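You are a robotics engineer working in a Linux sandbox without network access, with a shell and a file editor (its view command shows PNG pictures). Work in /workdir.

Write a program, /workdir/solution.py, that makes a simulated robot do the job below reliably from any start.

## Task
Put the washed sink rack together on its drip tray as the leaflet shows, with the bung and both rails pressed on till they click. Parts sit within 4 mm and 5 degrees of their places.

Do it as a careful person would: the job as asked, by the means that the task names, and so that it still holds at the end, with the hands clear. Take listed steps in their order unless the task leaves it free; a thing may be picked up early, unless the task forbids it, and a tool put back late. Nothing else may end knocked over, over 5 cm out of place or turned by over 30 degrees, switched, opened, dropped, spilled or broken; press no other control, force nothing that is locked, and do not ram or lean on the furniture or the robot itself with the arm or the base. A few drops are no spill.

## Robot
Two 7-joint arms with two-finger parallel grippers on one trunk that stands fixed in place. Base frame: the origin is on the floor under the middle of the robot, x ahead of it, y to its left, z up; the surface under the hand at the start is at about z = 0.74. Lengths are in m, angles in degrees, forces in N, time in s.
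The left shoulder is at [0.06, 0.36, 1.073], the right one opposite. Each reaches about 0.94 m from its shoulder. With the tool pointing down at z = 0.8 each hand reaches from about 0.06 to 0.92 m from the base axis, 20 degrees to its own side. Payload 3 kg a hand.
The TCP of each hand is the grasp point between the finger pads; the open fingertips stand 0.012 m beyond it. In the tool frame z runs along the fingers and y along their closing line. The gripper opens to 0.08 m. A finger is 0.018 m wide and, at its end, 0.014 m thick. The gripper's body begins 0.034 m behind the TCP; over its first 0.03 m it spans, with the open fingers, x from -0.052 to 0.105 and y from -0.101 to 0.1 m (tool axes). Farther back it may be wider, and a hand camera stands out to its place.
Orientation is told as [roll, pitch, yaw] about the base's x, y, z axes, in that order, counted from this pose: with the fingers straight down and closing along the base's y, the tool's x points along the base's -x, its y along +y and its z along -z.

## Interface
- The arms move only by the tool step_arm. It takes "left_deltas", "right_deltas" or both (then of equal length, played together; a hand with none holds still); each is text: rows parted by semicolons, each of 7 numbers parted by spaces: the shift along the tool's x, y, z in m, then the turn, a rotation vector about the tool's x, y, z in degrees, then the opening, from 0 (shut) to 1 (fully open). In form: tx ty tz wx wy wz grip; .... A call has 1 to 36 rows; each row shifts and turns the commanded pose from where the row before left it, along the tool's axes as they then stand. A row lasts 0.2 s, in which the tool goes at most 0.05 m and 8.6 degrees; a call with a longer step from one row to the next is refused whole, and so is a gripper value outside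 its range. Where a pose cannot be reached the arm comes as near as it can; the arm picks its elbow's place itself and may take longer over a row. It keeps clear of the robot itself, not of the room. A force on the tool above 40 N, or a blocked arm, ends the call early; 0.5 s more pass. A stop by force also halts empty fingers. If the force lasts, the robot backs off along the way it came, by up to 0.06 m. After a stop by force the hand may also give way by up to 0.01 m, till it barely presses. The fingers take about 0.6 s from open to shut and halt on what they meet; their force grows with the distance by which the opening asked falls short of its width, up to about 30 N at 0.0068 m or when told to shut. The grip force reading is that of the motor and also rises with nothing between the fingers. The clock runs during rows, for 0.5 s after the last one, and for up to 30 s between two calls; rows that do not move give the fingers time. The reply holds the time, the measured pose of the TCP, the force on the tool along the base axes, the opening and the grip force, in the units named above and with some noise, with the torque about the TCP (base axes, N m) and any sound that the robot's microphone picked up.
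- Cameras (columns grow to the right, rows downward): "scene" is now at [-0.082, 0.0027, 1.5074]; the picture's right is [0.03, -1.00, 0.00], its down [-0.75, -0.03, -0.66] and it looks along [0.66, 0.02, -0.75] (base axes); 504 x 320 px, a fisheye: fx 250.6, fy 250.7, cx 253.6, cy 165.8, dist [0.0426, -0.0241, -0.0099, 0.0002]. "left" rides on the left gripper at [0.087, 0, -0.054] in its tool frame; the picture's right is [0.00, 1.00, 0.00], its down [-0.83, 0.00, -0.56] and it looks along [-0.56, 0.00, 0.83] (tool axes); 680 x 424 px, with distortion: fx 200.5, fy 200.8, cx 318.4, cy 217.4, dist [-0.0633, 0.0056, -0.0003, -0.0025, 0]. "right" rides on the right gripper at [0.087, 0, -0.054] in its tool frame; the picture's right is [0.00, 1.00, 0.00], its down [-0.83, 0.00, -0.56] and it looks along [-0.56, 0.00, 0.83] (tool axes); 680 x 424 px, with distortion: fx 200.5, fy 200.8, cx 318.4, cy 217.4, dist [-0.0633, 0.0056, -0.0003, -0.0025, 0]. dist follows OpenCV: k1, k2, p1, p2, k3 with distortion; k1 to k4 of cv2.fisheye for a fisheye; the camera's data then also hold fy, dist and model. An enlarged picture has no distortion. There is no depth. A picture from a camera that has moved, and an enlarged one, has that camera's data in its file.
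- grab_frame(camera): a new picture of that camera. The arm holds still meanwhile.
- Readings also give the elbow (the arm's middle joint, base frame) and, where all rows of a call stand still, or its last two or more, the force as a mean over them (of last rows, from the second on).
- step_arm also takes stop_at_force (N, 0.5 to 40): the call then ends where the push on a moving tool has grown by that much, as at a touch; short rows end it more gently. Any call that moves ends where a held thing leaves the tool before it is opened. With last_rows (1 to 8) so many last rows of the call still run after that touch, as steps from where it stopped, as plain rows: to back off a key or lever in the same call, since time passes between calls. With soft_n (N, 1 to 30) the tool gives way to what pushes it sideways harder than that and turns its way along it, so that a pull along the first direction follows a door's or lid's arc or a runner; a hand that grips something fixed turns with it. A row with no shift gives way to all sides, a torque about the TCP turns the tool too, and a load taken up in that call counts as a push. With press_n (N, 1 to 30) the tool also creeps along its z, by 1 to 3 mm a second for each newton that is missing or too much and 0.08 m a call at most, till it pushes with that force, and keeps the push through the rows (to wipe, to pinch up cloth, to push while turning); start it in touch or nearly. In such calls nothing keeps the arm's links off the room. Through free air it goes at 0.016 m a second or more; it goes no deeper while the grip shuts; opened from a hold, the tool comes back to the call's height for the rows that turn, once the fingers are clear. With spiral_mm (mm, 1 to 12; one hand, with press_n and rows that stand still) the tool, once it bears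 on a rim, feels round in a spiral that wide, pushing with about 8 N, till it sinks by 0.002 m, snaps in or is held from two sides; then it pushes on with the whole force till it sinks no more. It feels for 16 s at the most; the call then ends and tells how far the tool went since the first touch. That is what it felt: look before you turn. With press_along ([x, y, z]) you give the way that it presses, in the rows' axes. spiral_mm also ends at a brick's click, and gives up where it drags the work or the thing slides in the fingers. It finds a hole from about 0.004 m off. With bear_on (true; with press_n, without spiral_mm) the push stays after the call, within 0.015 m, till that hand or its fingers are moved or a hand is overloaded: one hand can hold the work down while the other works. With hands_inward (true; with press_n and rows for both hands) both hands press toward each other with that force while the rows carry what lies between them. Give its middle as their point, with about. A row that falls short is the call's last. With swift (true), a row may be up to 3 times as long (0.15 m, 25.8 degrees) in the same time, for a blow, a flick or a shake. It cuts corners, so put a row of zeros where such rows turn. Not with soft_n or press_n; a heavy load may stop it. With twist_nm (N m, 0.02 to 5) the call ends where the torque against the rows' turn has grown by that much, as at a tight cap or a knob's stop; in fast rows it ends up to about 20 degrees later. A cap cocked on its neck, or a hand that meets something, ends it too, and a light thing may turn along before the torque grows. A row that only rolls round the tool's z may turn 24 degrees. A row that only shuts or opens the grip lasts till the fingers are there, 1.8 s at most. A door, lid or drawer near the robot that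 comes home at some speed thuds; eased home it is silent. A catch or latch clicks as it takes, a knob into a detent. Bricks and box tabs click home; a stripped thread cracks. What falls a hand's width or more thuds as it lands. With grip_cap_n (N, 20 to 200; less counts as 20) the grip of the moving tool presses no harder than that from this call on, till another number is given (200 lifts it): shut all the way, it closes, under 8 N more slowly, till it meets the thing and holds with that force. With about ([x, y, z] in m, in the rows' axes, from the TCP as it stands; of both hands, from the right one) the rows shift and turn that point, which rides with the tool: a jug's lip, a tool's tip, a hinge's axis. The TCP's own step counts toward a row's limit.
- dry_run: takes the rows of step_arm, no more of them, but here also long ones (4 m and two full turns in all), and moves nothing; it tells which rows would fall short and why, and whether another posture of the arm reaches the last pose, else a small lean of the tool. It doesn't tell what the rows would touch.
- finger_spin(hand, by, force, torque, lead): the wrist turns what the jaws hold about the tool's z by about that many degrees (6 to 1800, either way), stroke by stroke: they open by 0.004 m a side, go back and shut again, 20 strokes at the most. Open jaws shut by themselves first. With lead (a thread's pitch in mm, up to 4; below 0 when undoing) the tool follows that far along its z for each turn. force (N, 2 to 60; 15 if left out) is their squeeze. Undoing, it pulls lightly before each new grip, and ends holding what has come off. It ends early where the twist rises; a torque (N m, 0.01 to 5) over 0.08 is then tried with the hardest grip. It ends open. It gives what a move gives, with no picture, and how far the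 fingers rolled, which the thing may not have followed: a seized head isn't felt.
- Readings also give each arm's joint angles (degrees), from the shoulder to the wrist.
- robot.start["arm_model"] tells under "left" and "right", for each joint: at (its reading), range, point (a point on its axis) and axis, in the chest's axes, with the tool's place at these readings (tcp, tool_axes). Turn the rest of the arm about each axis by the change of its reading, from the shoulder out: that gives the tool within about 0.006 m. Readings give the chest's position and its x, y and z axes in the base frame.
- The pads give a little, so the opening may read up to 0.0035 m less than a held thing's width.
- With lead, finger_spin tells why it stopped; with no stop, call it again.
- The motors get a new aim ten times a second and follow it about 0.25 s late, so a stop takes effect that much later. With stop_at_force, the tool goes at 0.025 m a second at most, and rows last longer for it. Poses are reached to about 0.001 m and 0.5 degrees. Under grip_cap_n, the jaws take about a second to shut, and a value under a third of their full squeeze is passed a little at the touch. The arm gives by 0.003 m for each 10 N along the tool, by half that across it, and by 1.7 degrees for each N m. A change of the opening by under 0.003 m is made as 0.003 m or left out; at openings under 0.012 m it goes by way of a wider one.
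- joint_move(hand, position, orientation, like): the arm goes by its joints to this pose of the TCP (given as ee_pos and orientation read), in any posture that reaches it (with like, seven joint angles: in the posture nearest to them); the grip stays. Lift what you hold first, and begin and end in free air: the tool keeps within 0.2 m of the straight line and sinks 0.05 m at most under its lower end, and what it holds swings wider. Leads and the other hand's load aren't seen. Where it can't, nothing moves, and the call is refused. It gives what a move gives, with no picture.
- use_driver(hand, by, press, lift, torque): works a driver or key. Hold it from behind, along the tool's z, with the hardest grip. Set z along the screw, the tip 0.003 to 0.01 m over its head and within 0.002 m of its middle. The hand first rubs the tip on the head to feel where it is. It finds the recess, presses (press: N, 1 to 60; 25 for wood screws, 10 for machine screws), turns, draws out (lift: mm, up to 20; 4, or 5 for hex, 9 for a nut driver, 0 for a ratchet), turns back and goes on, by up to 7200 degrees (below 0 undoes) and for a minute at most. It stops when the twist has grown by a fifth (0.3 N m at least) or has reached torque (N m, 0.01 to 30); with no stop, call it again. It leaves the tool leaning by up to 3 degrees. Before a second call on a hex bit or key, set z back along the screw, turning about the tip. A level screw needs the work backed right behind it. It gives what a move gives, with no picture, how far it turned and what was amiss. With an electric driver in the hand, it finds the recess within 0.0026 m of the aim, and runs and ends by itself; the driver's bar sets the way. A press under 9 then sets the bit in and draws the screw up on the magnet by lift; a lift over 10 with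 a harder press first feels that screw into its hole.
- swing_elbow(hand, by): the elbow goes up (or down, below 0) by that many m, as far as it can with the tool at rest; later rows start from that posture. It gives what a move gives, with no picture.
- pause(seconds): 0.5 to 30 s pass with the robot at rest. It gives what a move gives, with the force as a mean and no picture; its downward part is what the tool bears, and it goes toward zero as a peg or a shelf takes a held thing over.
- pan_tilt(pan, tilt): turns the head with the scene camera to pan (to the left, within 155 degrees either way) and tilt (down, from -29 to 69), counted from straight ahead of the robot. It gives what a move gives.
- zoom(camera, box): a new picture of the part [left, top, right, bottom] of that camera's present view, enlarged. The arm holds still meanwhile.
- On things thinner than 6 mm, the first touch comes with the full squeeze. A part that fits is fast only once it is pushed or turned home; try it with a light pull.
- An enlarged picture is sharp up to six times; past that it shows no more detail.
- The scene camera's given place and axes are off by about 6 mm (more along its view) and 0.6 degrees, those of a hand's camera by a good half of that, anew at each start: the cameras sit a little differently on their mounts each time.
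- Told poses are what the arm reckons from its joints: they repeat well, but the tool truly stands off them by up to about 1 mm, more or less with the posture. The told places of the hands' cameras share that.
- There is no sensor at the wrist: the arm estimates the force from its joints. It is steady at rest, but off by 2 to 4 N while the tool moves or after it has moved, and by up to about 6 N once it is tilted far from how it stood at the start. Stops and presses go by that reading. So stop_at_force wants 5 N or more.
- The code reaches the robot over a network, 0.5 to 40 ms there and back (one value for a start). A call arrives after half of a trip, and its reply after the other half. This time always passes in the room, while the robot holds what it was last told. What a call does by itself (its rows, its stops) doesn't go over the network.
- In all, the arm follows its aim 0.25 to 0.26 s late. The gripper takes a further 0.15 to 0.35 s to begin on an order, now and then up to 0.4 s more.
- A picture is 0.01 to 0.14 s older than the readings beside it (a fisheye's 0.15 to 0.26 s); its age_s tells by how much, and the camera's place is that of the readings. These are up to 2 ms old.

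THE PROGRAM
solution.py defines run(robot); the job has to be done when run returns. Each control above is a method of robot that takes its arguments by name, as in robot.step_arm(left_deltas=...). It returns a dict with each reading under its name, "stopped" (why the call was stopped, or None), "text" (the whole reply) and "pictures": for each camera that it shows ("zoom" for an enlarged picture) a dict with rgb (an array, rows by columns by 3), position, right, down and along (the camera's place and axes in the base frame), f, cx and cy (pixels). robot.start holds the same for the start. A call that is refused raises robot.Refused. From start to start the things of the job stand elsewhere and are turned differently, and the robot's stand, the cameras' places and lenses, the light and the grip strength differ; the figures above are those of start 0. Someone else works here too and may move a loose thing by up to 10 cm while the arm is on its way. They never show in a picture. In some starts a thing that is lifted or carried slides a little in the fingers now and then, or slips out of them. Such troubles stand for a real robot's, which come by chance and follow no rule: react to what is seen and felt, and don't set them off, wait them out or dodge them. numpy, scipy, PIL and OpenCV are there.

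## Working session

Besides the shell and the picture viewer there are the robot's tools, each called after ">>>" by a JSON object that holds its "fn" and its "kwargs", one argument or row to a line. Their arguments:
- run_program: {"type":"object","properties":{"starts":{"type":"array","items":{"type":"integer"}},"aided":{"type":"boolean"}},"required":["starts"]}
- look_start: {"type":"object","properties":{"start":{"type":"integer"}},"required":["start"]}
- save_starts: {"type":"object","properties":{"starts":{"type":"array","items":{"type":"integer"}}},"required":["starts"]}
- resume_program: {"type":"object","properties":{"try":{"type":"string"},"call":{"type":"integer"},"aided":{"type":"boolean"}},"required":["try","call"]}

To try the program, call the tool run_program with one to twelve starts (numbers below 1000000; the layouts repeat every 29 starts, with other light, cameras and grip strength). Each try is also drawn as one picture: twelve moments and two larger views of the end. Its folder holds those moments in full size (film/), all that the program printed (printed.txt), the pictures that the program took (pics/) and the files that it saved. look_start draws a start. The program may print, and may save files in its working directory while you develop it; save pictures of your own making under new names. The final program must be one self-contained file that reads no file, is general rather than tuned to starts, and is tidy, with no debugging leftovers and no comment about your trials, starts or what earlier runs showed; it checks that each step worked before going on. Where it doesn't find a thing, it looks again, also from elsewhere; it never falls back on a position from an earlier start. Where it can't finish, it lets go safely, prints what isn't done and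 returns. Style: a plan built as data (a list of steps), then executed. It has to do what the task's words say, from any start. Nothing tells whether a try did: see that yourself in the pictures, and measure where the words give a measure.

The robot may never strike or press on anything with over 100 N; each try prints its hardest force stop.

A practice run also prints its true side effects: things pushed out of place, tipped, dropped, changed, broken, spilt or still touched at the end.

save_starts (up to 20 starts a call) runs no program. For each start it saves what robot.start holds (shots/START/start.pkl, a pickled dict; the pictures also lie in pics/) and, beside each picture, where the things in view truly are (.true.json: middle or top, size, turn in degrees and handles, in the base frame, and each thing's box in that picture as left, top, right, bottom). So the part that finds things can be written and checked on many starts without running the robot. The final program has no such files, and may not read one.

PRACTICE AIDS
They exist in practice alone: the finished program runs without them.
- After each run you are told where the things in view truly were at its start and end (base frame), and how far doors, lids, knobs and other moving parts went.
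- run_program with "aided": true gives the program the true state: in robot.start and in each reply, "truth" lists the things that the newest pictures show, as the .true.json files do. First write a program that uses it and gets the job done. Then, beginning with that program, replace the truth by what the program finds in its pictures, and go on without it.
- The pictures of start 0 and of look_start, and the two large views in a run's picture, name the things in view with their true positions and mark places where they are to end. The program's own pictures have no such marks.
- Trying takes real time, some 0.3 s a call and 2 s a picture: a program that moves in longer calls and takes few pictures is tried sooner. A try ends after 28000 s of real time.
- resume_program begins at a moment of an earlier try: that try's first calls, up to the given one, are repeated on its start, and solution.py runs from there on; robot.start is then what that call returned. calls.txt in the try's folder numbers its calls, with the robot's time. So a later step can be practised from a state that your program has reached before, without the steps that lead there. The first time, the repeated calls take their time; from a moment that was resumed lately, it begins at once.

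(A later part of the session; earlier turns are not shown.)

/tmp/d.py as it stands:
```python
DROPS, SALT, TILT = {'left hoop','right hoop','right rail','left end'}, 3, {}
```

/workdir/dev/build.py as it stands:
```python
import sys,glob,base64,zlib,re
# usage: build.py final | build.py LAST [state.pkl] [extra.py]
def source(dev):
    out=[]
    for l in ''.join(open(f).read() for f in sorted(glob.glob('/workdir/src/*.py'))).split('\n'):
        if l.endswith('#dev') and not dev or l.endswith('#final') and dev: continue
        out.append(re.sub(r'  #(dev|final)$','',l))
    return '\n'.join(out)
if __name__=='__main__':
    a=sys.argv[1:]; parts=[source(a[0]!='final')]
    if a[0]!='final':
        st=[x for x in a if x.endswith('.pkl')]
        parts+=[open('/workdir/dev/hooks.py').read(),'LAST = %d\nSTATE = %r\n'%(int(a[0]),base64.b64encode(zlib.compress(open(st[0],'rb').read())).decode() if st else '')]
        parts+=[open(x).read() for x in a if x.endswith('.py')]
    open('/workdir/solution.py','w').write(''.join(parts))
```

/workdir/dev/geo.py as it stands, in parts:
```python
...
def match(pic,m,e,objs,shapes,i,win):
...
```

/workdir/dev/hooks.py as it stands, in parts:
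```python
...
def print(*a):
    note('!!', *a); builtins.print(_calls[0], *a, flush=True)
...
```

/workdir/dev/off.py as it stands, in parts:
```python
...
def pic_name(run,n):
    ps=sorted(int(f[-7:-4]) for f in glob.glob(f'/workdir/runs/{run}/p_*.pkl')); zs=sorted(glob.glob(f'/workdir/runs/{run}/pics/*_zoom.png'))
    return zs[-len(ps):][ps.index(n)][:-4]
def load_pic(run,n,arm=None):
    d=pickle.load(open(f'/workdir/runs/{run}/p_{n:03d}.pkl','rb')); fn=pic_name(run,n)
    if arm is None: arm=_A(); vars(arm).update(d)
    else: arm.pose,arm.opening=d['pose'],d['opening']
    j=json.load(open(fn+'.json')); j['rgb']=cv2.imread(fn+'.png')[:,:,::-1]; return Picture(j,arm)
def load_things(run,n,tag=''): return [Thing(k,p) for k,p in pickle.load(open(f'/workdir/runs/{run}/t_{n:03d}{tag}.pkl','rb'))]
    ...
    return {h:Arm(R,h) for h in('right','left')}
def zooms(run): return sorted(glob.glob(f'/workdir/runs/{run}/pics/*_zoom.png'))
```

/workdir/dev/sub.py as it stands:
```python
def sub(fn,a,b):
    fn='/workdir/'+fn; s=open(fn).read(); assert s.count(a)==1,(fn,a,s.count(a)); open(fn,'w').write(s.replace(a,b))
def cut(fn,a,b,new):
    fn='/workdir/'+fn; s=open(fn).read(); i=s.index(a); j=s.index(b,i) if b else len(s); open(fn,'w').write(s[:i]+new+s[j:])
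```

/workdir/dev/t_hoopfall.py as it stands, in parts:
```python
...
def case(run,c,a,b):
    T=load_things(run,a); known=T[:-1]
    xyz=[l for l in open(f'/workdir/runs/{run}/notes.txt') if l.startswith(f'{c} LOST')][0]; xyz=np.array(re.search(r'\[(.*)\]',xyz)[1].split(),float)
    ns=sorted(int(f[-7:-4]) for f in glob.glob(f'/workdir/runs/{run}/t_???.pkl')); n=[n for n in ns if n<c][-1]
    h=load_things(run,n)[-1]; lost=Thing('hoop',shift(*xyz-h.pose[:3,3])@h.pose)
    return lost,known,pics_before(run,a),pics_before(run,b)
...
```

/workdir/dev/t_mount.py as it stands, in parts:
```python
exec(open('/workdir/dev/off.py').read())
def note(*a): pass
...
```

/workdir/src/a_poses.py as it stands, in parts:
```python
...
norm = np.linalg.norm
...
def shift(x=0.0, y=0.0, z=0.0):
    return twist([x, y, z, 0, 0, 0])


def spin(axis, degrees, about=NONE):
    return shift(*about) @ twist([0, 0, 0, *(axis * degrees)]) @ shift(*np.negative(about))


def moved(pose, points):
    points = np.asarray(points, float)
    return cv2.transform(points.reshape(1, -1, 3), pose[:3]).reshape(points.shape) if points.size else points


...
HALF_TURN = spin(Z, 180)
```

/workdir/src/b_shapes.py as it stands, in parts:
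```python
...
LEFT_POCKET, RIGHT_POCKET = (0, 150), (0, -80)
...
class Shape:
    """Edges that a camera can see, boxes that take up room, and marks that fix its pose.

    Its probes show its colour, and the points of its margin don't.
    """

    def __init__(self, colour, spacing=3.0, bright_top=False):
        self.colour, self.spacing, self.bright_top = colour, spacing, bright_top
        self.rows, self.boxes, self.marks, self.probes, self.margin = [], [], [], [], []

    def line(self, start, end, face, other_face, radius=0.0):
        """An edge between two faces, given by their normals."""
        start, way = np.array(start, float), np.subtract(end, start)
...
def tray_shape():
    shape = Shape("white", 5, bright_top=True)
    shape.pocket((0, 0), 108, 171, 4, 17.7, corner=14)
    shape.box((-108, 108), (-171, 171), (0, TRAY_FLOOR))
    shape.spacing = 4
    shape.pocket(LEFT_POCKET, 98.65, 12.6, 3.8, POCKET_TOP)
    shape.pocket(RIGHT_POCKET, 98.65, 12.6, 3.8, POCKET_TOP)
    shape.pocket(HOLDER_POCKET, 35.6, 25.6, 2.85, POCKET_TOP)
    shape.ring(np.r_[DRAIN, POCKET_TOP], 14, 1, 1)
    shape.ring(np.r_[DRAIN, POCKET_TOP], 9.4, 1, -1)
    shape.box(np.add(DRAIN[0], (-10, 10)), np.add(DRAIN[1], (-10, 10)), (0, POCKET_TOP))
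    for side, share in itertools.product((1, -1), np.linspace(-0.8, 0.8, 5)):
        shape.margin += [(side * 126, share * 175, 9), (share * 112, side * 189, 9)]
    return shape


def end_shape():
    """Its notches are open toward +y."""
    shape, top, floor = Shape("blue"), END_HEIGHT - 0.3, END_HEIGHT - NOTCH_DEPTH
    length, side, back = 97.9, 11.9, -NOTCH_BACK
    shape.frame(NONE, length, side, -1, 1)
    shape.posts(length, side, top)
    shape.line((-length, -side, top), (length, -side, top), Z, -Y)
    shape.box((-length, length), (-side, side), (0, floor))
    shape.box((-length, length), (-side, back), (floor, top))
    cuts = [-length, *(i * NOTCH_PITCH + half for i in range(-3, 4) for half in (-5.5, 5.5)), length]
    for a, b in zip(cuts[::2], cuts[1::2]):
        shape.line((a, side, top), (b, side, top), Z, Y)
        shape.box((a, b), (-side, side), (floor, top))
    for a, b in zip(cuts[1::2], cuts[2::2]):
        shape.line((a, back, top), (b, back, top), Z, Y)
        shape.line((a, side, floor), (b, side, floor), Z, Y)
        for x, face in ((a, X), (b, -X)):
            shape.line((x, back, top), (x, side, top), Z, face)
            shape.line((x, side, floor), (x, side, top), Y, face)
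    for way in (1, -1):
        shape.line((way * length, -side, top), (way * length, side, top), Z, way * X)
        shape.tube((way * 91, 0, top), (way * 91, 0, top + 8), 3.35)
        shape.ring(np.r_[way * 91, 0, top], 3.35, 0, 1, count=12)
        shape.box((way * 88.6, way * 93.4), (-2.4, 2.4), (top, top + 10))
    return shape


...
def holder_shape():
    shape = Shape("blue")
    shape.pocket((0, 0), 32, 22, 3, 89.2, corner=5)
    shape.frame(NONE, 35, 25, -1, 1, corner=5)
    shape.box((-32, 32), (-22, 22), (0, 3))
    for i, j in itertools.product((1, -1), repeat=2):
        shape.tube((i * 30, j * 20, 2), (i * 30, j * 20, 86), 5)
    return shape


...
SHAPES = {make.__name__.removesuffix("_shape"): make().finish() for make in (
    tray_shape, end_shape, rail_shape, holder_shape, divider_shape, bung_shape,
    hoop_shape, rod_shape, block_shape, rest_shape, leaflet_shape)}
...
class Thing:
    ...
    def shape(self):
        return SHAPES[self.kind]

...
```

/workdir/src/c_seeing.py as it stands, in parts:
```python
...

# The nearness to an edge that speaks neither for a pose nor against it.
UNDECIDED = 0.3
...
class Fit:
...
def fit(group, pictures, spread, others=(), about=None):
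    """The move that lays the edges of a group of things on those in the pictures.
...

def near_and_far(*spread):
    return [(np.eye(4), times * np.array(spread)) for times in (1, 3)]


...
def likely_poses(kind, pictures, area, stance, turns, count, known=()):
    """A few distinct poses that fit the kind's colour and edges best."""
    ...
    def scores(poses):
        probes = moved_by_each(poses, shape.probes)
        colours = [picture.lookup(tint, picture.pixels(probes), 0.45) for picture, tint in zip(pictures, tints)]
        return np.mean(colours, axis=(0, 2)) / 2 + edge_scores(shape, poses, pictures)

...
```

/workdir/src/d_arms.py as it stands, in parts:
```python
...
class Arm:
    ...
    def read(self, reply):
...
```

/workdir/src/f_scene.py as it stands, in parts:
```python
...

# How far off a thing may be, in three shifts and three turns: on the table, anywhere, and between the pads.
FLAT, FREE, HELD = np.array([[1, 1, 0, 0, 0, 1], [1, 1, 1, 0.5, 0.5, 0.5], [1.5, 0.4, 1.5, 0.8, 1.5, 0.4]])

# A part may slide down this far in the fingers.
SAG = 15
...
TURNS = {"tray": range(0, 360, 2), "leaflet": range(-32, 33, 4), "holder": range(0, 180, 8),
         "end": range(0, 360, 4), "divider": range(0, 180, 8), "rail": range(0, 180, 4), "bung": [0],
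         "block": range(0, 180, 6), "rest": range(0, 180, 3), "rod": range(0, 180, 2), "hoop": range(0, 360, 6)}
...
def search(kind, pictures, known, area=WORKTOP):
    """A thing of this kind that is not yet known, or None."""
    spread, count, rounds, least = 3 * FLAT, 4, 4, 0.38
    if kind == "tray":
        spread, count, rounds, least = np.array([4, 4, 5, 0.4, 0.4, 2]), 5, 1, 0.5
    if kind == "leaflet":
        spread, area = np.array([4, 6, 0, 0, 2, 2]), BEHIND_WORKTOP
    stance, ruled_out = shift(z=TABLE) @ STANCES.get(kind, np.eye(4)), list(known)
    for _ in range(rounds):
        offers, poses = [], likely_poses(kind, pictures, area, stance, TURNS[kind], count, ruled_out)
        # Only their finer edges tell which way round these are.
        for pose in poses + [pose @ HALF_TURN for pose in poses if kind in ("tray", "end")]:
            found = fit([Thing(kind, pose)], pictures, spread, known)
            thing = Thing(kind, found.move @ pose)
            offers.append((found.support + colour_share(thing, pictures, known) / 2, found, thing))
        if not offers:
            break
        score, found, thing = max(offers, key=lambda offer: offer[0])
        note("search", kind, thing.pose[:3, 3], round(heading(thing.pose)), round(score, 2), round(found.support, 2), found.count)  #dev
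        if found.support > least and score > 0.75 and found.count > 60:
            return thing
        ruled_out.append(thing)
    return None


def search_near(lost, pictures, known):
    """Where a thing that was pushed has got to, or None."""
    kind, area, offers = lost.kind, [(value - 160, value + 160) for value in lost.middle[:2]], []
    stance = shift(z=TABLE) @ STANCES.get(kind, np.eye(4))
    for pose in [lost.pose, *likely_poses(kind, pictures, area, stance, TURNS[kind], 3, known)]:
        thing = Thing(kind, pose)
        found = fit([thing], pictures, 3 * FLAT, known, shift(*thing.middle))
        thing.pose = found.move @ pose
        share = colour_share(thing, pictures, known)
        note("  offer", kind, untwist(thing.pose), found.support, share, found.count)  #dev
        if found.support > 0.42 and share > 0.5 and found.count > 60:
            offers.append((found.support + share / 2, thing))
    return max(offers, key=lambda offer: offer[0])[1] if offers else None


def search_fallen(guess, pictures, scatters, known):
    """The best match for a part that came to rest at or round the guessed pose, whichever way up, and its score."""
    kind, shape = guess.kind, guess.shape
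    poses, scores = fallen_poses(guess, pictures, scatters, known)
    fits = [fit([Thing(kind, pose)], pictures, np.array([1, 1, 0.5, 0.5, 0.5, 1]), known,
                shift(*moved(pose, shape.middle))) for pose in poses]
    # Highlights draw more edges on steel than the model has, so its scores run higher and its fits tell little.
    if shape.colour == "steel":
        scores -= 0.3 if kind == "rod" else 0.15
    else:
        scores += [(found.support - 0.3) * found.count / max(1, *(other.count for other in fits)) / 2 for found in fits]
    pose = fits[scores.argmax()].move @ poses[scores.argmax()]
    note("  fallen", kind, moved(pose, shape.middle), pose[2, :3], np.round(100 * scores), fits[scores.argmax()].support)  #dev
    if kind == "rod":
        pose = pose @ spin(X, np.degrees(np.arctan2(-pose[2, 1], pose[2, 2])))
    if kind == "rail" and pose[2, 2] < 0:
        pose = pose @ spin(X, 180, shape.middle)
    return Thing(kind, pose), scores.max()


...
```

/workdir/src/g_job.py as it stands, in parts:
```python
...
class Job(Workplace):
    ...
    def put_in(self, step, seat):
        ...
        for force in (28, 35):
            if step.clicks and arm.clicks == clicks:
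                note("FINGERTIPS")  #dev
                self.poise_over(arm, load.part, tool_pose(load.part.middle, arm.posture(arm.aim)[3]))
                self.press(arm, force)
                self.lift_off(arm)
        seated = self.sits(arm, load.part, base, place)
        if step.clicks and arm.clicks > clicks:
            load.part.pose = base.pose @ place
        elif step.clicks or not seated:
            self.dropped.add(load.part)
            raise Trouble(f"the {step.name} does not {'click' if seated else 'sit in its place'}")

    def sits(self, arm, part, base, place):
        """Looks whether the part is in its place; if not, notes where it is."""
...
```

View /tmp/m.jpg

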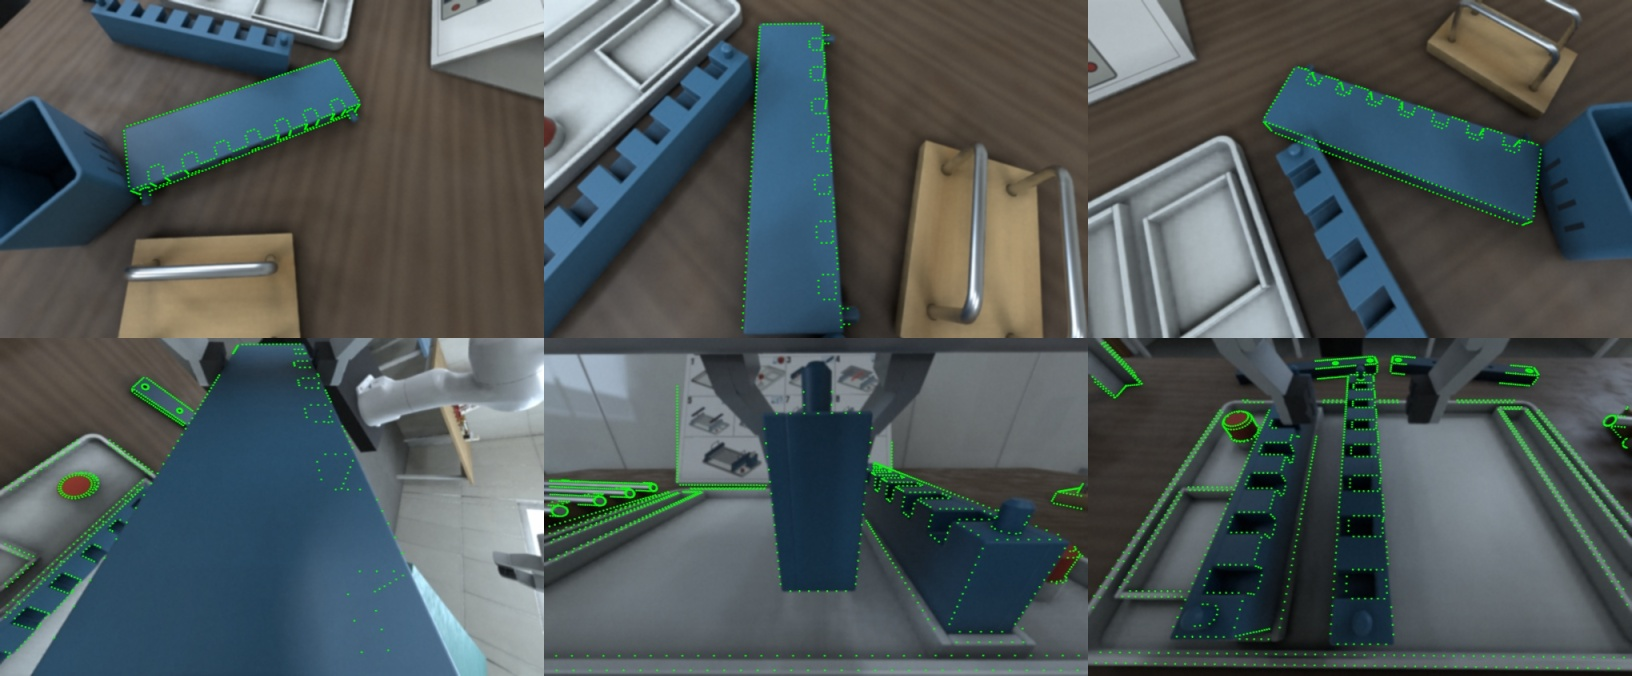

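```bash
cd /workdir && python3 - <<'EOF'
exec(open('/workdir/dev/sub.py').read())
sub('src/b_shapes.py','''    Its probes show its colour, and the points of its margin don't.
''','''    Its probes show its colour, and the points of its margin don't. Its flips are the half turns
    that change only its finer edges.
''')
sub('src/b_shapes.py','self.rows, self.boxes, self.marks, self.probes, self.margin = [], [], [], [], []','self.rows, self.boxes, self.marks, self.probes, self.margin, self.flips = [], [], [], [], [], []')
sub('src/b_shapes.py','''(share * 112, side * 189, 9)]
''','''(share * 112, side * 189, 9)]
    shape.flips = [HALF_TURN]
''')
sub('src/b_shapes.py','''(-2.4, 2.4), (top, top + 10))
''','''(-2.4, 2.4), (top, top + 10))
    shape.flips = [spin(axis, 180, top / 2 * Z) for axis in (X, Y, Z)]
''')
sub('src/b_shapes.py','''(i * 30, j * 20, 86), 5)
''','''(i * 30, j * 20, 86), 5)
    shape.flips = [spin(X, 180, 44.6 * Z)]
''')
sub('src/c_seeing.py','''def near_and_far(*spread):''','''def right_way_round(thing, pictures, others):
    """The thing, or a flipped one in its stead if the pictures bear that out better."""
    if not thing.shape.flips:
        return thing
    rest, offers = [other for other in others if other is not thing], []
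    for flip in [np.eye(4), *thing.shape.flips]:
        pose = thing.pose @ flip
        found = fit([Thing(thing.kind, pose)], pictures, FREE, rest, shift(*thing.middle))
        evidence = (found.support - 0.4) * found.count
        offers.append((evidence - 5, Thing(thing.kind, found.move @ pose)) if offers else (evidence, thing))
    note("  flips", thing.kind, np.round([offer[0] for offer in offers]))  #dev
    return max(offers, key=lambda offer: offer[0])[1]


def near_and_far(*spread):''')
sub('src/c_seeing.py','''# The nearness to an edge that''','''# How far off a thing may be, in three shifts and three turns: on the table, anywhere, and between the pads.
FLAT, FREE, HELD = np.array([[1, 1, 0, 0, 0, 1], [1, 1, 1, 0.5, 0.5, 0.5], [1.5, 0.4, 1.5, 0.8, 1.5, 0.4]])

# The nearness to an edge that''')
sub('src/f_scene.py','''# How far off a thing may be, in three shifts and three turns: on the table, anywhere, and between the pads.
FLAT, FREE, HELD = np.array([[1, 1, 0, 0, 0, 1], [1, 1, 1, 0.5, 0.5, 0.5], [1.5, 0.4, 1.5, 0.8, 1.5, 0.4]])

''','')
EOF
cat > dev/t_flip.py <<'EOF'
exec(open('/workdir/dev/off.py').read())
LOG=[]
def note(*a): LOG.append(a)
for run in sys.argv[1:]:
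    L=open(f'/workdir/runs/{run}/notes.txt').read().split('\n'); cur=''; out=[]
    ns=sorted(int(f[-7:-4]) for f in glob.glob(f'/workdir/runs/{run}/p_*.pkl'))
    for l in L:
        if ' == ' in l: cur=l.split('==')[1].strip()
        try:
            if ' after ' in l and cur.endswith('end'):
                n=int(l.split()[0]); th=load_things(run,n); tray=th[0]
                seat=moved(tray.pose,np.r_[LEFT_POCKET if cur[0]=='l' else RIGHT_POCKET,4.])
                e=min([t for t in th if t.kind=='end'],key=lambda t:norm(t.pose[:3,3]-seat))
                r=right_way_round(e,[load_pic(run,n)],th); out.append('%s %s%s'%(cur[0],LOG[-1][2].astype(int),'' if r is e else ' FLIPPED'))
            m=re.match(r'(\d+) +fallen (end|holder) \[(.*?)\]',l)
            if m:
                n=int(m[1]); i=ns.index(n); P=[load_pic(run,k) for k in ns[i-2:i+1]]
                if P[0].told_focus<300: continue
                th=load_things(run,n); c=np.array(m[3].split(),float); e=min([t for t in th if t.kind==m[2]],key=lambda t:norm(t.middle-c))
                r=right_way_round(e,P,th); out.append('F%d %s %s%s'%(n,m[2],LOG[-1][2].astype(int),'' if r is e else ' FLIPPED'))
        except Exception as ex: out.append(repr(ex)[:60])
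    print(run,*out,flush=True)
EOF
python3 dev/t_flip.py $(cd runs; ls -d 058_* 045_* 044_* 043_*)
```

```text
043_start59 r [112  46  46  61] l [106  40  39  52]
043_start62 r [108  52  51  66] l [90 34 34 40]
043_start63 r [114  45  46  60] l [94 34 34 42]
043_start65 r [111  46  46  58] l [137  59  58  71]
043_start73 r [117  56  56  66] l [91 35 35 42]
043_start75 r [123  55  57  64] F90 end [242  87 217 109] l [93 29 28 35]
044_start1 r [108  48  49  50] l [118  45  46  58] F724 holder [177 138]
044_start10 r [111  42  42  59] l [102  43  43  54] F619 holder [181 127]
044_start14 r [119  50  50  66] l [87 18 22 42] F480 holder [248 181]
044_start17 r [93 41 41 40] l [129  51  50  62] F488 holder [163 116]
044_start62 r [94 37 35 45] l [98 37 35 43] F677 holder [164 122]
044_start7 r [109  45  45  59] l [121  49  49  60] F567 holder [149 115]
045_start1 r [113  51  50  55] F91 end [293 161  34 173] l [90 34 33 45]
045_start10 r [106  39  39  57] F94 end [476 244 215 270] l [110  49  48  54]
045_start12 r [110  57  57  60] F108 end [359 183 153 186] l [107  38  39  53]
045_start3 r [113  48  48  54] F92 end [298 114  25 150] F128 end [245 105 107  43] F128 end [ 0 -5 -5 -5]
045_start62 r [97 36 36 44] F92 end [325  82 107  87] l [92 25 24 40]
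045_start7 r [118  46  47  56] F93 end [263  85 206 113] l [113  52  52  63]
058_start20035 F70 end [377 135 191 177] r [104  36  35  62] l [107  39  40  50]
058_start217 r [118  50  50  62] l [122  46  47  59]
058_start245 F66 end [119 201  68 255] FLIPPED r [-2 -5 -6 -5] l [ 4 -2 -5 -4]
058_start25 r [114  42  42  61] l [124  50  48  62]
058_start292 r [80 30 30 30] l [103  40  39  47]
058_start300045 r [110  47  47  54] l [120  46  49  62]
```

```bash
cd /workdir && ls runs/058_start245/pics/*zoom.png | wc -l; ls runs/058_start245/p_*.pkl | wc -l; grep -n " after \| == " runs/058_start245/notes.txt | head -12; ls runs/058_start245/pics/*zoom.png | xargs -n1 basename | sed -n 28,70p | cut -c1-3 | tr '\n' ' '; echo; ls runs/058_start245/p_*.pkl | xargs -n1 basename | sed -n 28,70p | cut -c3-5 | tr '\n' ' '
```

```text
219
219
15:22 == bung
41:42 after [-0.1  0.2  0.1 -0.   0.  -0. ] 0.86 83
42:42 == right end
123:126 after [-0.   0.3  0.1 -0.  -0.1 -0.1] 0.82 229
124:126 == left end
159:182 after [-0.3 -0.4  0.5  0.  -0.  -0.2] 0.7 211
160:182 == rod 1
192:220 after [ 0.5  0.1 -0.3  0.2  0.  -0. ] 0.68 159
193:220 == rod 2
225:258 after [3.6 0.8 1.6 0.5 0.  0.2] 0.64 164
241:279 after [1.  0.2 0.4 0.1 0.  0. ] 0.62 157
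242:279 == rod 3
093 095 096 100 100 101 101 102 103 103 106 108 111 113 116 118 121 123 124 131 142 152 157 159 160 168 182 193 195 196 204 214 216 218 219 225 233 240 247 255 257 259 260 
074 076 077 086 088 090 092 094 096 098 100 101 107 117 126 130 132 133 140 153 163 165 166 173 182 184 186 187 193 200 206 213 220 222 224 225 231 238 244 251 258 261 263 
```

```bash
cd /workdir && python3 - <<'EOF'
exec(open('/workdir/dev/sub.py').read())
sub('dev/off.py',"zs=sorted(glob.glob(f'/workdir/runs/{run}/pics/*_zoom.png'))\n","zs=zooms(run)\n")
sub('dev/off.py',"def zooms(run): return sorted(glob.glob(f'/workdir/runs/{run}/pics/*_zoom.png'))","def zooms(run): return sorted(glob.glob(f'/workdir/runs/{run}/pics/*_zoom.png'),key=lambda f:int(f.split('/')[-1].split('_')[0]))")
sub('src/f_scene.py','''        offers, poses = [], likely_poses(kind, pictures, area, stance, TURNS[kind], count, ruled_out)
        # Only their finer edges tell which way round these are.
        for pose in poses + [pose @ HALF_TURN for pose in poses if kind in ("tray", "end")]:
''','''        offers, poses = [], likely_poses(kind, pictures, area, stance, TURNS[kind], count, ruled_out)
        for pose in poses + [pose @ flip for pose in poses for flip in SHAPES[kind].flips if flip[2, 2] > 0]:
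''')
sub('src/f_scene.py','''    return max(offers, key=lambda offer: offer[0])[1] if offers else None
''','''    return right_way_round(max(offers, key=lambda offer: offer[0])[1], pictures, known) if offers else None
''')
sub('src/f_scene.py','''    return Thing(kind, pose), scores.max()
''','''    return right_way_round(Thing(kind, pose), pictures, known), scores.max()
''')
sub('src/g_job.py','''        part.pose = base.pose @ place
        found = fit([part], [picture], 0.7 * FREE, self.things, shift(*part.middle))
''','''        part.pose = base.pose @ place
        if part.kind == "end" and right_way_round(part, [picture], self.things) is not part:
            part.pose = part.pose @ HALF_TURN
            return False
        found = fit([part], [picture], 0.7 * FREE, self.things, shift(*part.middle))
''')
EOF
python3 dev/t_flip.py 058_start245; cat dev/x_droptest.py; ls runs/058_start245/state*
```

```text
058_start245 F66 end [119 201  68 255] FLIPPED F96 end [277  36 187 158] r [97 45 45 51] l [ 64  51  52 106] FLIPPED

# ---- drops on purpose, to try the recovery
import random
_armed, _job = [], []
_glide = Arm.glide
def _drop_glide(arm, poses):
    job = _job[0] if _job else None
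    if _armed and job.load and job.load.part.kind == _armed[0][0] and norm((poses[-1] - arm.aim)[:2, 3]) > 40:
        k = max(2, int(_armed.pop()[1] * len(poses)))
        arm.follow(poses[:k])
        if job.load.part.kind in TILT:
            part = job.load.pose; up = shift(z=TILT[job.load.part.kind][1]); sgn = 1 if k % 2 else -1
            tilted = up @ part @ spin(X, sgn * TILT[job.load.part.kind][0], job.load.part.shape.middle) @ inv(job.load.hold)
            _glide(arm, arm.line(arm.aim, up @ arm.aim) + arm.line(up @ arm.aim, tilted)); poses, k = [arm.aim], 0
        arm.grip = job.load.grip.width + 6
        arm.follow([arm.aim] * 4); arm.set_grip(0)
        raise Trouble('let fall on purpose')
    _glide(arm, poses)
Arm.glide = _drop_glide
_do = Job.do
def _drop_do(job, step):
    _job[:] = [job]; _armed.clear()
    if step.name in DROPS: _armed.append((step.kind, random.Random(int(job.things[0].pose[0, 3] * 7) + len(job.placed) + SALT).uniform(0.0, 0.9)))
    try: _do(job, step)
    except Trouble as t:
        print('GAVE UP', t)
        if step.name == 'holder': raise
        if job.load: job.free_hand()
Job.do = _drop_do
_free = Job.free_hand
def _free_dump(job):
    _free(job); _dump(job, len([n for n in job.placed if n != 'tray']))
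Job.free_hand = _free_dump
TILT = {}
runs/058_start245/state_00_call22.pkl
runs/058_start245/state_01_call42.pkl
runs/058_start245/state_02_call126.pkl
runs/058_start245/state_03_call182.pkl
runs/058_start245/state_04_call220.pkl
runs/058_start245/state_05_call279.pkl
runs/058_start245/state_06_call316.pkl
runs/058_start245/state_07_call380.pkl
runs/058_start245/state_08_call417.pkl
runs/058_start245/state_09_call455.pkl
runs/058_start245/state_10_call533.pkl
```

```bash
cd /workdir && python3 dev/build.py 4 runs/058_start245/state_02_call126.pkl
```

```text
(no output)
```

>>> {"fn": "resume_program", "kwargs": {
  "try": "058_start245",
  "call": 126,
  "aided": true
}}

```text
start 245: the program ran to its end; ended at 571 s after 97 calls; force stops 0; side effects: none; picture: runs/059_start245/film.png
truly, at the start (base frame, m): rack end middle [0.741, -0.121, 0.77], turned -87.0 degrees; rack end middle [0.787, -0.18, 0.77], turned 97.0 degrees; rack rod middle [0.716, 0.456, 0.759], turned 173.0 degrees; rack rod middle [0.748, 0.452, 0.759], turned 173.0 degrees; rack rod middle [0.779, 0.448, 0.759], turned 173.0 degrees; rack rod middle [0.811, 0.444, 0.759], turned 173.0 degrees; rack rod middle [0.843, 0.439, 0.759], turned 173.0 degrees; rack rod middle [0.874, 0.435, 0.759], turned 173.0 degrees; rack rod middle [0.906, 0.431, 0.759], turned 173.0 degrees; plate hoop middle [0.83, -0.281, 0.778], turned -70.0 degrees; plate hoop middle [0.844, -0.319, 0.778], turned -70.0 degrees; chopstick holder middle [0.718, -0.252, 0.785], turned -98.0 degrees; cross divider middle [0.597, -0.261, 0.792], turned -78.0 degrees; drain bung middle [0.585, -0.151, 0.752], turned -70.0 degrees; clamp rail middle [0.568, 0.225, 0.747], turned -10.0 degrees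; clamp rail middle [0.569, 0.003, 0.747], turned 10.0 degrees
truly, at the end (base frame, m): rack end middle [0.775, 0.02, 0.774], turned -90.0 degrees; rack end middle [0.775, 0.25, 0.774], turned 90.0 degrees; rack rod middle [0.853, 0.135, 0.788], turned 0.0 degrees; rack rod middle [0.748, 0.452, 0.759], turned 173.0 degrees; rack rod middle [0.779, 0.448, 0.759], turned 173.0 degrees; rack rod middle [0.811, 0.444, 0.759], turned 173.0 degrees; rack rod middle [0.843, 0.439, 0.759], turned 173.0 degrees; rack rod middle [0.874, 0.435, 0.759], turned 173.0 degrees; rack rod middle [0.906, 0.431, 0.759], turned 173.0 degrees; plate hoop middle [0.83, -0.281, 0.778], turned -70.0 degrees; plate hoop middle [0.844, -0.319, 0.778], turned -70.0 degrees; chopstick holder middle [0.714, -0.268, 0.785], turned -118.0 degrees; cross divider middle [0.597, -0.261, 0.792], turned -78.0 degrees; drain bung middle [0.715, -0.037, 0.76], turned -31.0 degrees; clamp rail middle [0.568, 0.225, 0.747], turned -10.0 degrees; clamp rail middle [0.569, 0.003, 0.747], turned 10.0 degrees
182 left end: the left end does not sit in its place
223 real 226 placed 4
```

```bash
cd /workdir && cp -r src old/src_run060 && echo "DROPS, SALT, TILT = {'right end','left end','rod 2','rod 6','left rail','right hoop','divider'}, 11, {}" > /tmp/d.py; python3 dev/build.py 16 dev/x_droptest.py /tmp/d.py
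```

```text
(no output)
```

>>> {"fn": "run_program", "kwargs": {
  "starts": [284,265,276,1001,228,5127],
  "aided": true
}}

```text
start 284: the program ran to its end; ended at 1271 s after 600 calls; force stops 0; side effects: none; picture: runs/060_start284/film.png
truly, at the start (base frame, m): rack end middle [0.766, -0.107, 0.77], turned -89.0 degrees; rack end middle [0.874, -0.184, 0.77], turned 100.0 degrees; rack rod middle [0.653, 0.458, 0.759], turned -173.0 degrees; rack rod middle [0.685, 0.462, 0.759], turned -173.0 degrees; rack rod middle [0.717, 0.466, 0.759], turned -173.0 degrees; rack rod middle [0.749, 0.47, 0.759], turned -173.0 degrees; rack rod middle [0.78, 0.474, 0.759], turned -173.0 degrees; rack rod middle [0.812, 0.478, 0.759], turned -173.0 degrees; rack rod middle [0.844, 0.482, 0.759], turned -173.0 degrees; plate hoop middle [0.857, -0.285, 0.778], turned -73.0 degrees; plate hoop middle [0.869, -0.323, 0.778], turned -73.0 degrees; chopstick holder middle [0.593, -0.24, 0.785], turned -90.0 degrees; cross divider middle [0.672, -0.346, 0.792], turned -61.0 degrees; drain bung middle [0.694, -0.231, 0.752], turned -88.0 degrees; clamp rail middle [0.563, 0.19, 0.747], turned 0.0 degrees; clamp rail middle [0.596, -0.034, 0.747], turned 11.0 degrees
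truly, at the end (base frame, m): rack end middle [0.776, 0.019, 0.774], turned -90.0 degrees; rack end middle [0.776, 0.249, 0.774], turned 90.0 degrees; rack rod middle [0.854, 0.134, 0.788], turned 0.0 degrees; rack rod middle [0.828, 0.134, 0.788], turned -180.0 degrees; rack rod middle [0.802, 0.134, 0.788], turned 0.0 degrees; rack rod middle [0.776, 0.134, 0.788], turned 0.0 degrees; rack rod middle [0.75, 0.134, 0.788], turned 0.0 degrees; rack rod middle [0.724, 0.133, 0.788], turned 0.0 degrees; rack rod middle [0.698, 0.133, 0.788], turned 0.0 degrees; plate hoop middle [0.776, 0.249, 0.828], turned -89.0 degrees; plate hoop middle [0.776, 0.02, 0.828], turned -90.0 degrees; chopstick holder middle [0.821, -0.038, 0.789], turned -90.0 degrees; cross divider middle [0.821, -0.038, 0.8], turned -90.0 degrees; drain bung middle [0.717, -0.038, 0.76], turned -48.0 degrees; clamp rail middle [0.776, 0.249, 0.801], turned 90.0 degrees; clamp rail middle [0.776, 0.019, 0.801], turned -90.0 degrees
56 right end: let fall on purpose
103 left end: let fall on purpose
171 rod 2: let fall on purpose
280 rod 6: let fall on purpose
346 left rail: let fall on purpose
473 right hoop: let fall on purpose
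551 divider: let fall on purpose
600 real 1274 placed 16

start 265: the program ran to its end; ended at 1715 s after 731 calls; force stops 0; side effects: none; picture: runs/060_start265/film.png
truly, at the start (base frame, m): rack end middle [0.841, -0.12, 0.77], turned -97.0 degrees; rack end middle [0.796, -0.179, 0.77], turned 90.0 degrees; rack rod middle [0.705, 0.442, 0.759], turned -170.0 degrees; rack rod middle [0.737, 0.447, 0.759], turned -170.0 degrees; rack rod middle [0.769, 0.452, 0.759], turned -170.0 degrees; rack rod middle [0.8, 0.458, 0.759], turned -170.0 degrees; rack rod middle [0.832, 0.463, 0.759], turned -170.0 degrees; rack rod middle [0.863, 0.469, 0.759], turned -170.0 degrees; rack rod middle [0.895, 0.474, 0.759], turned -170.0 degrees; plate hoop middle [0.834, -0.296, 0.778], turned -92.0 degrees; plate hoop middle [0.833, -0.336, 0.778], turned -92.0 degrees; chopstick holder middle [0.594, -0.269, 0.785], turned -116.0 degrees; cross divider middle [0.652, -0.363, 0.792], turned -83.0 degrees; drain bung middle [0.755, -0.232, 0.752], turned -56.0 degrees; clamp rail middle [0.561, 0.219, 0.747], turned 3.0 degrees; clamp rail middle [0.575, -0.015, 0.747], turned 12.0 degrees
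truly, at the end (base frame, m): rack end middle [0.853, 0.033, 0.774], turned -75.0 degrees; rack end middle [0.795, 0.256, 0.774], turned 105.0 degrees; rack rod middle [0.899, 0.164, 0.788], turned -165.0 degrees; rack rod middle [0.825, 0.163, 0.775], turned 9.0 degrees; rack rod middle [0.823, 0.144, 0.788], turned -165.0 degrees; rack rod middle [0.799, 0.138, 0.788], turned 15.0 degrees; rack rod middle [0.773, 0.131, 0.788], turned 15.0 degrees; rack rod middle [0.748, 0.124, 0.788], turned 15.0 degrees; rack rod middle [0.9, 0.471, 0.759], turned -172.0 degrees; plate hoop middle [0.834, -0.296, 0.778], turned -92.0 degrees; plate hoop middle [0.833, -0.336, 0.778], turned -92.0 degrees; chopstick holder middle [0.594, -0.269, 0.785], turned -116.0 degrees; cross divider middle [0.652, -0.363, 0.792], turned -83.0 degrees; drain bung middle [0.809, -0.038, 0.759], turned -31.0 degrees; clamp rail middle [0.853, 0.033, 0.801], turned 105.0 degrees; clamp rail middle [0.575, -0.015, 0.747], turned 12.0 degrees
56 right end: let fall on purpose
103 left end: let fall on purpose
193 rod 2: let fall on purpose
227 rod 2: the rod 2 does not sit in its place
236 rod 2: the rod is not in the fingers
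270 rod 2: the rod 2 does not sit in its place
278 rod 2: the rod is not in the fingers
278 GAVE UP the rod 2 failed 5 times
365 rod 6: let fall on purpose
432 left rail: let fall on purpose
522 left rail: the left rail does not go in
602 left rail: the left rail does not go in
680 left rail: the left rail does not go in
696 left rail: the left arm was stopped: stopped in row 7 (left hand): the held thing left the tool; the commanded pose is now the measured one
696 GAVE UP the left rail failed 5 times
731 Traceback (most recent call last):
  File "solution.py", line 2230, in run
    _dump(job, i); note('==', PLAN[i].name); job.do(PLAN[i])
                                             ~~~~~~^^^^^^^^^
  File "solution.py", line 2261, in _drop_do
    try: _do(job, step)
         ~~~^^^^^^^^^^^
  File "solution.py", line 2143, in do
    seat = self.fetch(step)
  File "solution.py", line 1971, in fetch
    parts, seats = self.candidates(step), self.seats(step)
                                          ~~~~~~~~~~^^^^^^
  File "solution.py", line 1681, in seats
    return [self.placed[step.base].pose @ place for place in step.places]
            ~~~~~~~~~~~^^^^^^^^^^^
KeyError: 'left rail'

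731 real 2003 placed 10

start 276: the program ran to its end; ended at 1464 s after 677 calls; force stops 1, the hardest at 40 N; side effects: none; picture: runs/060_start276/film.png
truly, at the start (base frame, m): rack end middle [0.78, -0.136, 0.77], turned -89.0 degrees; rack end middle [0.827, -0.183, 0.77], turned 90.0 degrees; rack rod middle [0.702, 0.488, 0.759], turned 160.0 degrees; rack rod middle [0.732, 0.477, 0.759], turned 160.0 degrees; rack rod middle [0.762, 0.466, 0.759], turned 160.0 degrees; rack rod middle [0.792, 0.456, 0.759], turned 160.0 degrees; rack rod middle [0.822, 0.445, 0.759], turned 160.0 degrees; rack rod middle [0.853, 0.434, 0.759], turned 160.0 degrees; rack rod middle [0.883, 0.423, 0.759], turned 160.0 degrees; plate hoop middle [0.881, -0.295, 0.778], turned -83.0 degrees; plate hoop middle [0.886, -0.335, 0.778], turned -83.0 degrees; chopstick holder middle [0.661, -0.238, 0.785], turned -82.0 degrees; cross divider middle [0.705, -0.323, 0.792], turned -93.0 degrees; drain bung middle [0.569, -0.186, 0.752], turned -83.0 degrees; clamp rail middle [0.571, 0.222, 0.747], turned 10.0 degrees; clamp rail middle [0.597, -0.018, 0.747], turned 22.0 degrees
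truly, at the end (base frame, m): rack end middle [0.777, 0.017, 0.774], turned -90.0 degrees; rack end middle [0.778, 0.248, 0.774], turned 90.0 degrees; rack rod middle [0.855, 0.131, 0.788], turned 0.0 degrees; rack rod middle [0.83, 0.131, 0.788], turned 0.0 degrees; rack rod middle [0.804, 0.131, 0.788], turned 0.0 degrees; rack rod middle [0.778, 0.131, 0.788], turned 0.0 degrees; rack rod middle [0.752, 0.131, 0.788], turned 0.0 degrees; rack rod middle [0.725, 0.131, 0.788], turned 0.0 degrees; rack rod middle [0.7, 0.131, 0.788], turned 0.0 degrees; plate hoop middle [0.778, 0.248, 0.828], turned -90.0 degrees; plate hoop middle [0.778, 0.017, 0.828], turned -90.0 degrees; chopstick holder middle [0.822, -0.04, 0.789], turned -90.0 degrees; cross divider middle [0.821, -0.039, 0.8], turned 90.0 degrees; drain bung middle [0.718, -0.039, 0.76], turned -103.0 degrees; clamp rail middle [0.778, 0.248, 0.801], turned 90.0 degrees; clamp rail middle [0.777, 0.017, 0.801], turned -90.0 degrees
56 right end: let fall on purpose
103 left end: let fall on purpose
193 rod 2: let fall on purpose
299 rod 6: let fall on purpose
366 left rail: let fall on purpose
467 right rail: the right rail does not sit in its place
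554 right hoop: let fall on purpose
628 divider: let fall on purpose
677 real 1475 placed 16

start 1001: the program ran to its end; ended at 1448 s after 654 calls; force stops 0; side effects: none; picture: runs/060_start1001/film.png
truly, at the start (base frame, m): rack end middle [0.78, -0.136, 0.77], turned -89.0 degrees; rack end middle [0.827, -0.183, 0.77], turned 90.0 degrees; rack rod middle [0.702, 0.488, 0.759], turned 160.0 degrees; rack rod middle [0.732, 0.477, 0.759], turned 160.0 degrees; rack rod middle [0.762, 0.466, 0.759], turned 160.0 degrees; rack rod middle [0.792, 0.456, 0.759], turned 160.0 degrees; rack rod middle [0.822, 0.445, 0.759], turned 160.0 degrees; rack rod middle [0.853, 0.434, 0.759], turned 160.0 degrees; rack rod middle [0.883, 0.423, 0.759], turned 160.0 degrees; plate hoop middle [0.881, -0.295, 0.778], turned -83.0 degrees; plate hoop middle [0.886, -0.335, 0.778], turned -83.0 degrees; chopstick holder middle [0.661, -0.238, 0.785], turned -82.0 degrees; cross divider middle [0.705, -0.323, 0.792], turned -93.0 degrees; drain bung middle [0.569, -0.186, 0.752], turned -83.0 degrees; clamp rail middle [0.571, 0.222, 0.747], turned 10.0 degrees; clamp rail middle [0.597, -0.018, 0.747], turned 22.0 degrees
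truly, at the end (base frame, m): rack end middle [0.777, 0.018, 0.774], turned -90.0 degrees; rack end middle [0.777, 0.248, 0.774], turned 90.0 degrees; rack rod middle [0.855, 0.133, 0.788], turned 0.0 degrees; rack rod middle [0.83, 0.134, 0.788], turned 0.0 degrees; rack rod middle [0.804, 0.133, 0.788], turned 0.0 degrees; rack rod middle [0.777, 0.133, 0.788], turned 0.0 degrees; rack rod middle [0.751, 0.133, 0.788], turned 0.0 degrees; rack rod middle [0.726, 0.133, 0.788], turned 0.0 degrees; rack rod middle [0.7, 0.133, 0.788], turned 0.0 degrees; plate hoop middle [0.777, 0.248, 0.828], turned -89.0 degrees; plate hoop middle [0.778, 0.019, 0.828], turned -90.0 degrees; chopstick holder middle [0.822, -0.038, 0.789], turned -90.0 degrees; cross divider middle [0.823, -0.038, 0.8], turned -90.0 degrees; drain bung middle [0.718, -0.038, 0.76], turned -102.0 degrees; clamp rail middle [0.777, 0.248, 0.801], turned 90.0 degrees; clamp rail middle [0.777, 0.018, 0.801], turned 90.0 degrees
56 right end: let fall on purpose
103 left end: let fall on purpose
192 rod 2: let fall on purpose
236 rod 3: the left arm was stopped: stopped in row 7 (left hand): the held thing left the tool; the commanded pose is now the measured one
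323 rod 6: let fall on purpose
391 left rail: let fall on purpose
523 right hoop: let fall on purpose
587 divider: let fall on purpose
619 divider: no hand can get at the divider
654 real 1390 placed 16

start 228: the program ran to its end; ended at 1575 s after 752 calls; force stops 0; side effects: none; picture: runs/060_start228/film.png
truly, at the start (base frame, m): rack end middle [0.819, -0.118, 0.77], turned -94.0 degrees; rack end middle [0.777, -0.185, 0.77], turned 93.0 degrees; rack rod middle [0.667, 0.44, 0.759], turned 177.0 degrees; rack rod middle [0.699, 0.438, 0.759], turned 177.0 degrees; rack rod middle [0.73, 0.436, 0.759], turned 177.0 degrees; rack rod middle [0.762, 0.434, 0.759], turned 177.0 degrees; rack rod middle [0.794, 0.433, 0.759], turned 177.0 degrees; rack rod middle [0.826, 0.431, 0.759], turned 177.0 degrees; rack rod middle [0.858, 0.429, 0.759], turned 177.0 degrees; plate hoop middle [0.9, -0.281, 0.778], turned -114.0 degrees; plate hoop middle [0.884, -0.317, 0.778], turned -114.0 degrees; chopstick holder middle [0.66, -0.252, 0.785], turned -91.0 degrees; cross divider middle [0.745, -0.352, 0.792], turned -116.0 degrees; drain bung middle [0.592, -0.177, 0.752], turned -80.0 degrees; clamp rail middle [0.575, 0.232, 0.747], turned 17.0 degrees; clamp rail middle [0.596, -0.035, 0.747], turned 17.0 degrees
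truly, at the end (base frame, m): rack end middle [0.786, 0.015, 0.774], turned -90.0 degrees; rack end middle [0.786, 0.245, 0.774], turned 90.0 degrees; rack rod middle [0.863, 0.129, 0.788], turned 0.0 degrees; rack rod middle [0.838, 0.129, 0.788], turned 180.0 degrees; rack rod middle [0.812, 0.129, 0.788], turned 0.0 degrees; rack rod middle [0.786, 0.129, 0.788], turned 0.0 degrees; rack rod middle [0.76, 0.129, 0.788], turned 0.0 degrees; rack rod middle [0.734, 0.129, 0.788], turned 0.0 degrees; rack rod middle [0.708, 0.129, 0.788], turned 0.0 degrees; plate hoop middle [0.9, -0.281, 0.778], turned -114.0 degrees; plate hoop middle [0.884, -0.317, 0.778], turned -114.0 degrees; chopstick holder middle [0.66, -0.252, 0.785], turned -91.0 degrees; cross divider middle [0.745, -0.352, 0.792], turned -116.0 degrees; drain bung middle [0.725, -0.041, 0.76], turned 31.0 degrees; clamp rail middle [0.575, 0.232, 0.747], turned 17.0 degrees; clamp rail middle [0.785, 0.015, 0.801], turned 90.0 degrees
55 right end: let fall on purpose
105 left end: let fall on purpose
194 rod 2: let fall on purpose
301 rod 6: let fall on purpose
368 left rail: let fall on purpose
427 left rail: the left rail does not click
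467 left rail: the left rail does not click
508 left rail: the left rail does not click
550 left rail: the left rail does not click
550 GAVE UP the left rail failed 5 times
589 right rail: the right rail does not click
630 right rail: the right rail does not click
672 right rail: the right rail does not click
713 right rail: the right rail does not click
752 right rail: the right rail does not click
752 GAVE UP the right rail failed 5 times
752 Traceback (most recent call last):
  File "solution.py", line 2230, in run
    _dump(job, i); note('==', PLAN[i].name); job.do(PLAN[i])
                                             ~~~~~~^^^^^^^^^
  File "solution.py", line 2261, in _drop_do
    try: _do(job, step)
         ~~~^^^^^^^^^^^
  File "solution.py", line 2143, in do
    seat = self.fetch(step)
  File "solution.py", line 1971, in fetch
    parts, seats = self.candidates(step), self.seats(step)
                                          ~~~~~~~~~~^^^^^^
  File "solution.py", line 1681, in seats
    return [self.placed[step.base].pose @ place for place in step.places]
            ~~~~~~~~~~~^^^^^^^^^^^
KeyError: 'left rail'

752 real 1633 placed 10

start 5127: the program ran to its end; ended at 133 s after 59 calls; force stops 1, the hardest at 40 N; side effects: sr end0 is still touched; picture: runs/060_start5127/film.png
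truly, at the start (base frame, m): rack end middle [0.766, -0.107, 0.77], turned -89.0 degrees; rack end middle [0.874, -0.184, 0.77], turned 100.0 degrees; rack rod middle [0.653, 0.458, 0.759], turned -173.0 degrees; rack rod middle [0.685, 0.462, 0.759], turned -173.0 degrees; rack rod middle [0.717, 0.466, 0.759], turned -173.0 degrees; rack rod middle [0.749, 0.47, 0.759], turned -173.0 degrees; rack rod middle [0.78, 0.474, 0.759], turned -173.0 degrees; rack rod middle [0.812, 0.478, 0.759], turned -173.0 degrees; rack rod middle [0.844, 0.482, 0.759], turned -173.0 degrees; plate hoop middle [0.857, -0.285, 0.778], turned -73.0 degrees; plate hoop middle [0.869, -0.323, 0.778], turned -73.0 degrees; chopstick holder middle [0.593, -0.24, 0.785], turned -90.0 degrees; cross divider middle [0.672, -0.346, 0.792], turned -61.0 degrees; drain bung middle [0.694, -0.231, 0.752], turned -88.0 degrees; clamp rail middle [0.563, 0.19, 0.747], turned 0.0 degrees; clamp rail middle [0.596, -0.034, 0.747], turned 11.0 degrees
truly, at the end (base frame, m): rack end middle [0.775, -0.106, 0.788], turned -89.0 degrees; rack end middle [0.874, -0.184, 0.77], turned 100.0 degrees; rack rod middle [0.653, 0.458, 0.759], turned -173.0 degrees; rack rod middle [0.685, 0.462, 0.759], turned -173.0 degrees; rack rod middle [0.717, 0.466, 0.759], turned -173.0 degrees; rack rod middle [0.749, 0.47, 0.759], turned -173.0 degrees; rack rod middle [0.78, 0.474, 0.759], turned -173.0 degrees; rack rod middle [0.812, 0.478, 0.759], turned -173.0 degrees; rack rod middle [0.844, 0.482, 0.759], turned -173.0 degrees; plate hoop middle [0.857, -0.285, 0.778], turned -73.0 degrees; plate hoop middle [0.869, -0.323, 0.778], turned -73.0 degrees; chopstick holder middle [0.593, -0.24, 0.785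], turned -90.0 degrees; cross divider middle [0.672, -0.346, 0.792], turned -61.0 degrees; drain bung middle [0.714, -0.071, 0.759], turned -52.0 degrees; clamp rail middle [0.563, 0.19, 0.747], turned 0.0 degrees; clamp rail middle [0.596, -0.034, 0.747], turned 11.0 degrees
54 right end: let fall on purpose
55 right end: the right arm does not get where it should
56 right end: the right arm does not get where it should
57 right end: the right arm was stopped: stopped in row 5 (right hand): the force on the tool passed its limit at 40 N (the readings are from after the stop); the commanded pose is now the measured one
58 right end: the right arm does not get where it should
58 GAVE UP the right end failed 5 times
59 2126, in free_hand
    self.set_down(load.refuge, look=False)
    ~~~~~~~~~~~~~^^^^^^^^^^^^^^^^^^^^^^^^^
  File "solution.py", line 1871, in set_down
    self.travel(load.arm, shift(z=SAG + 15) @ load.tool_for(pose))
    ~~~~~~~~~~~^^^^^^^^^^^^^^^^^^^^^^^^^^^^^^^^^^^^^^^^^^^^^^^^^^^
  File "solution.py", line 1454, in travel
    arm.go(start, end, target, pace=25 if self.load else 40)
    ~~~~~~^^^^^^^^^^^^^^^^^^^^^^^^^^^^^^^^^^^^^^^^^^^^^^^^^^
  File "solution.py", line 991, in go
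    self.trim(2.0)
    ~~~~~~~~~^^^^^
  File "solution.py", line 1006, in trim
    raise Trouble(f"the {self.side} arm does not get where it should")
<run_path>.Trouble: the right arm does not get where it should

59 real 133 placed 1
```

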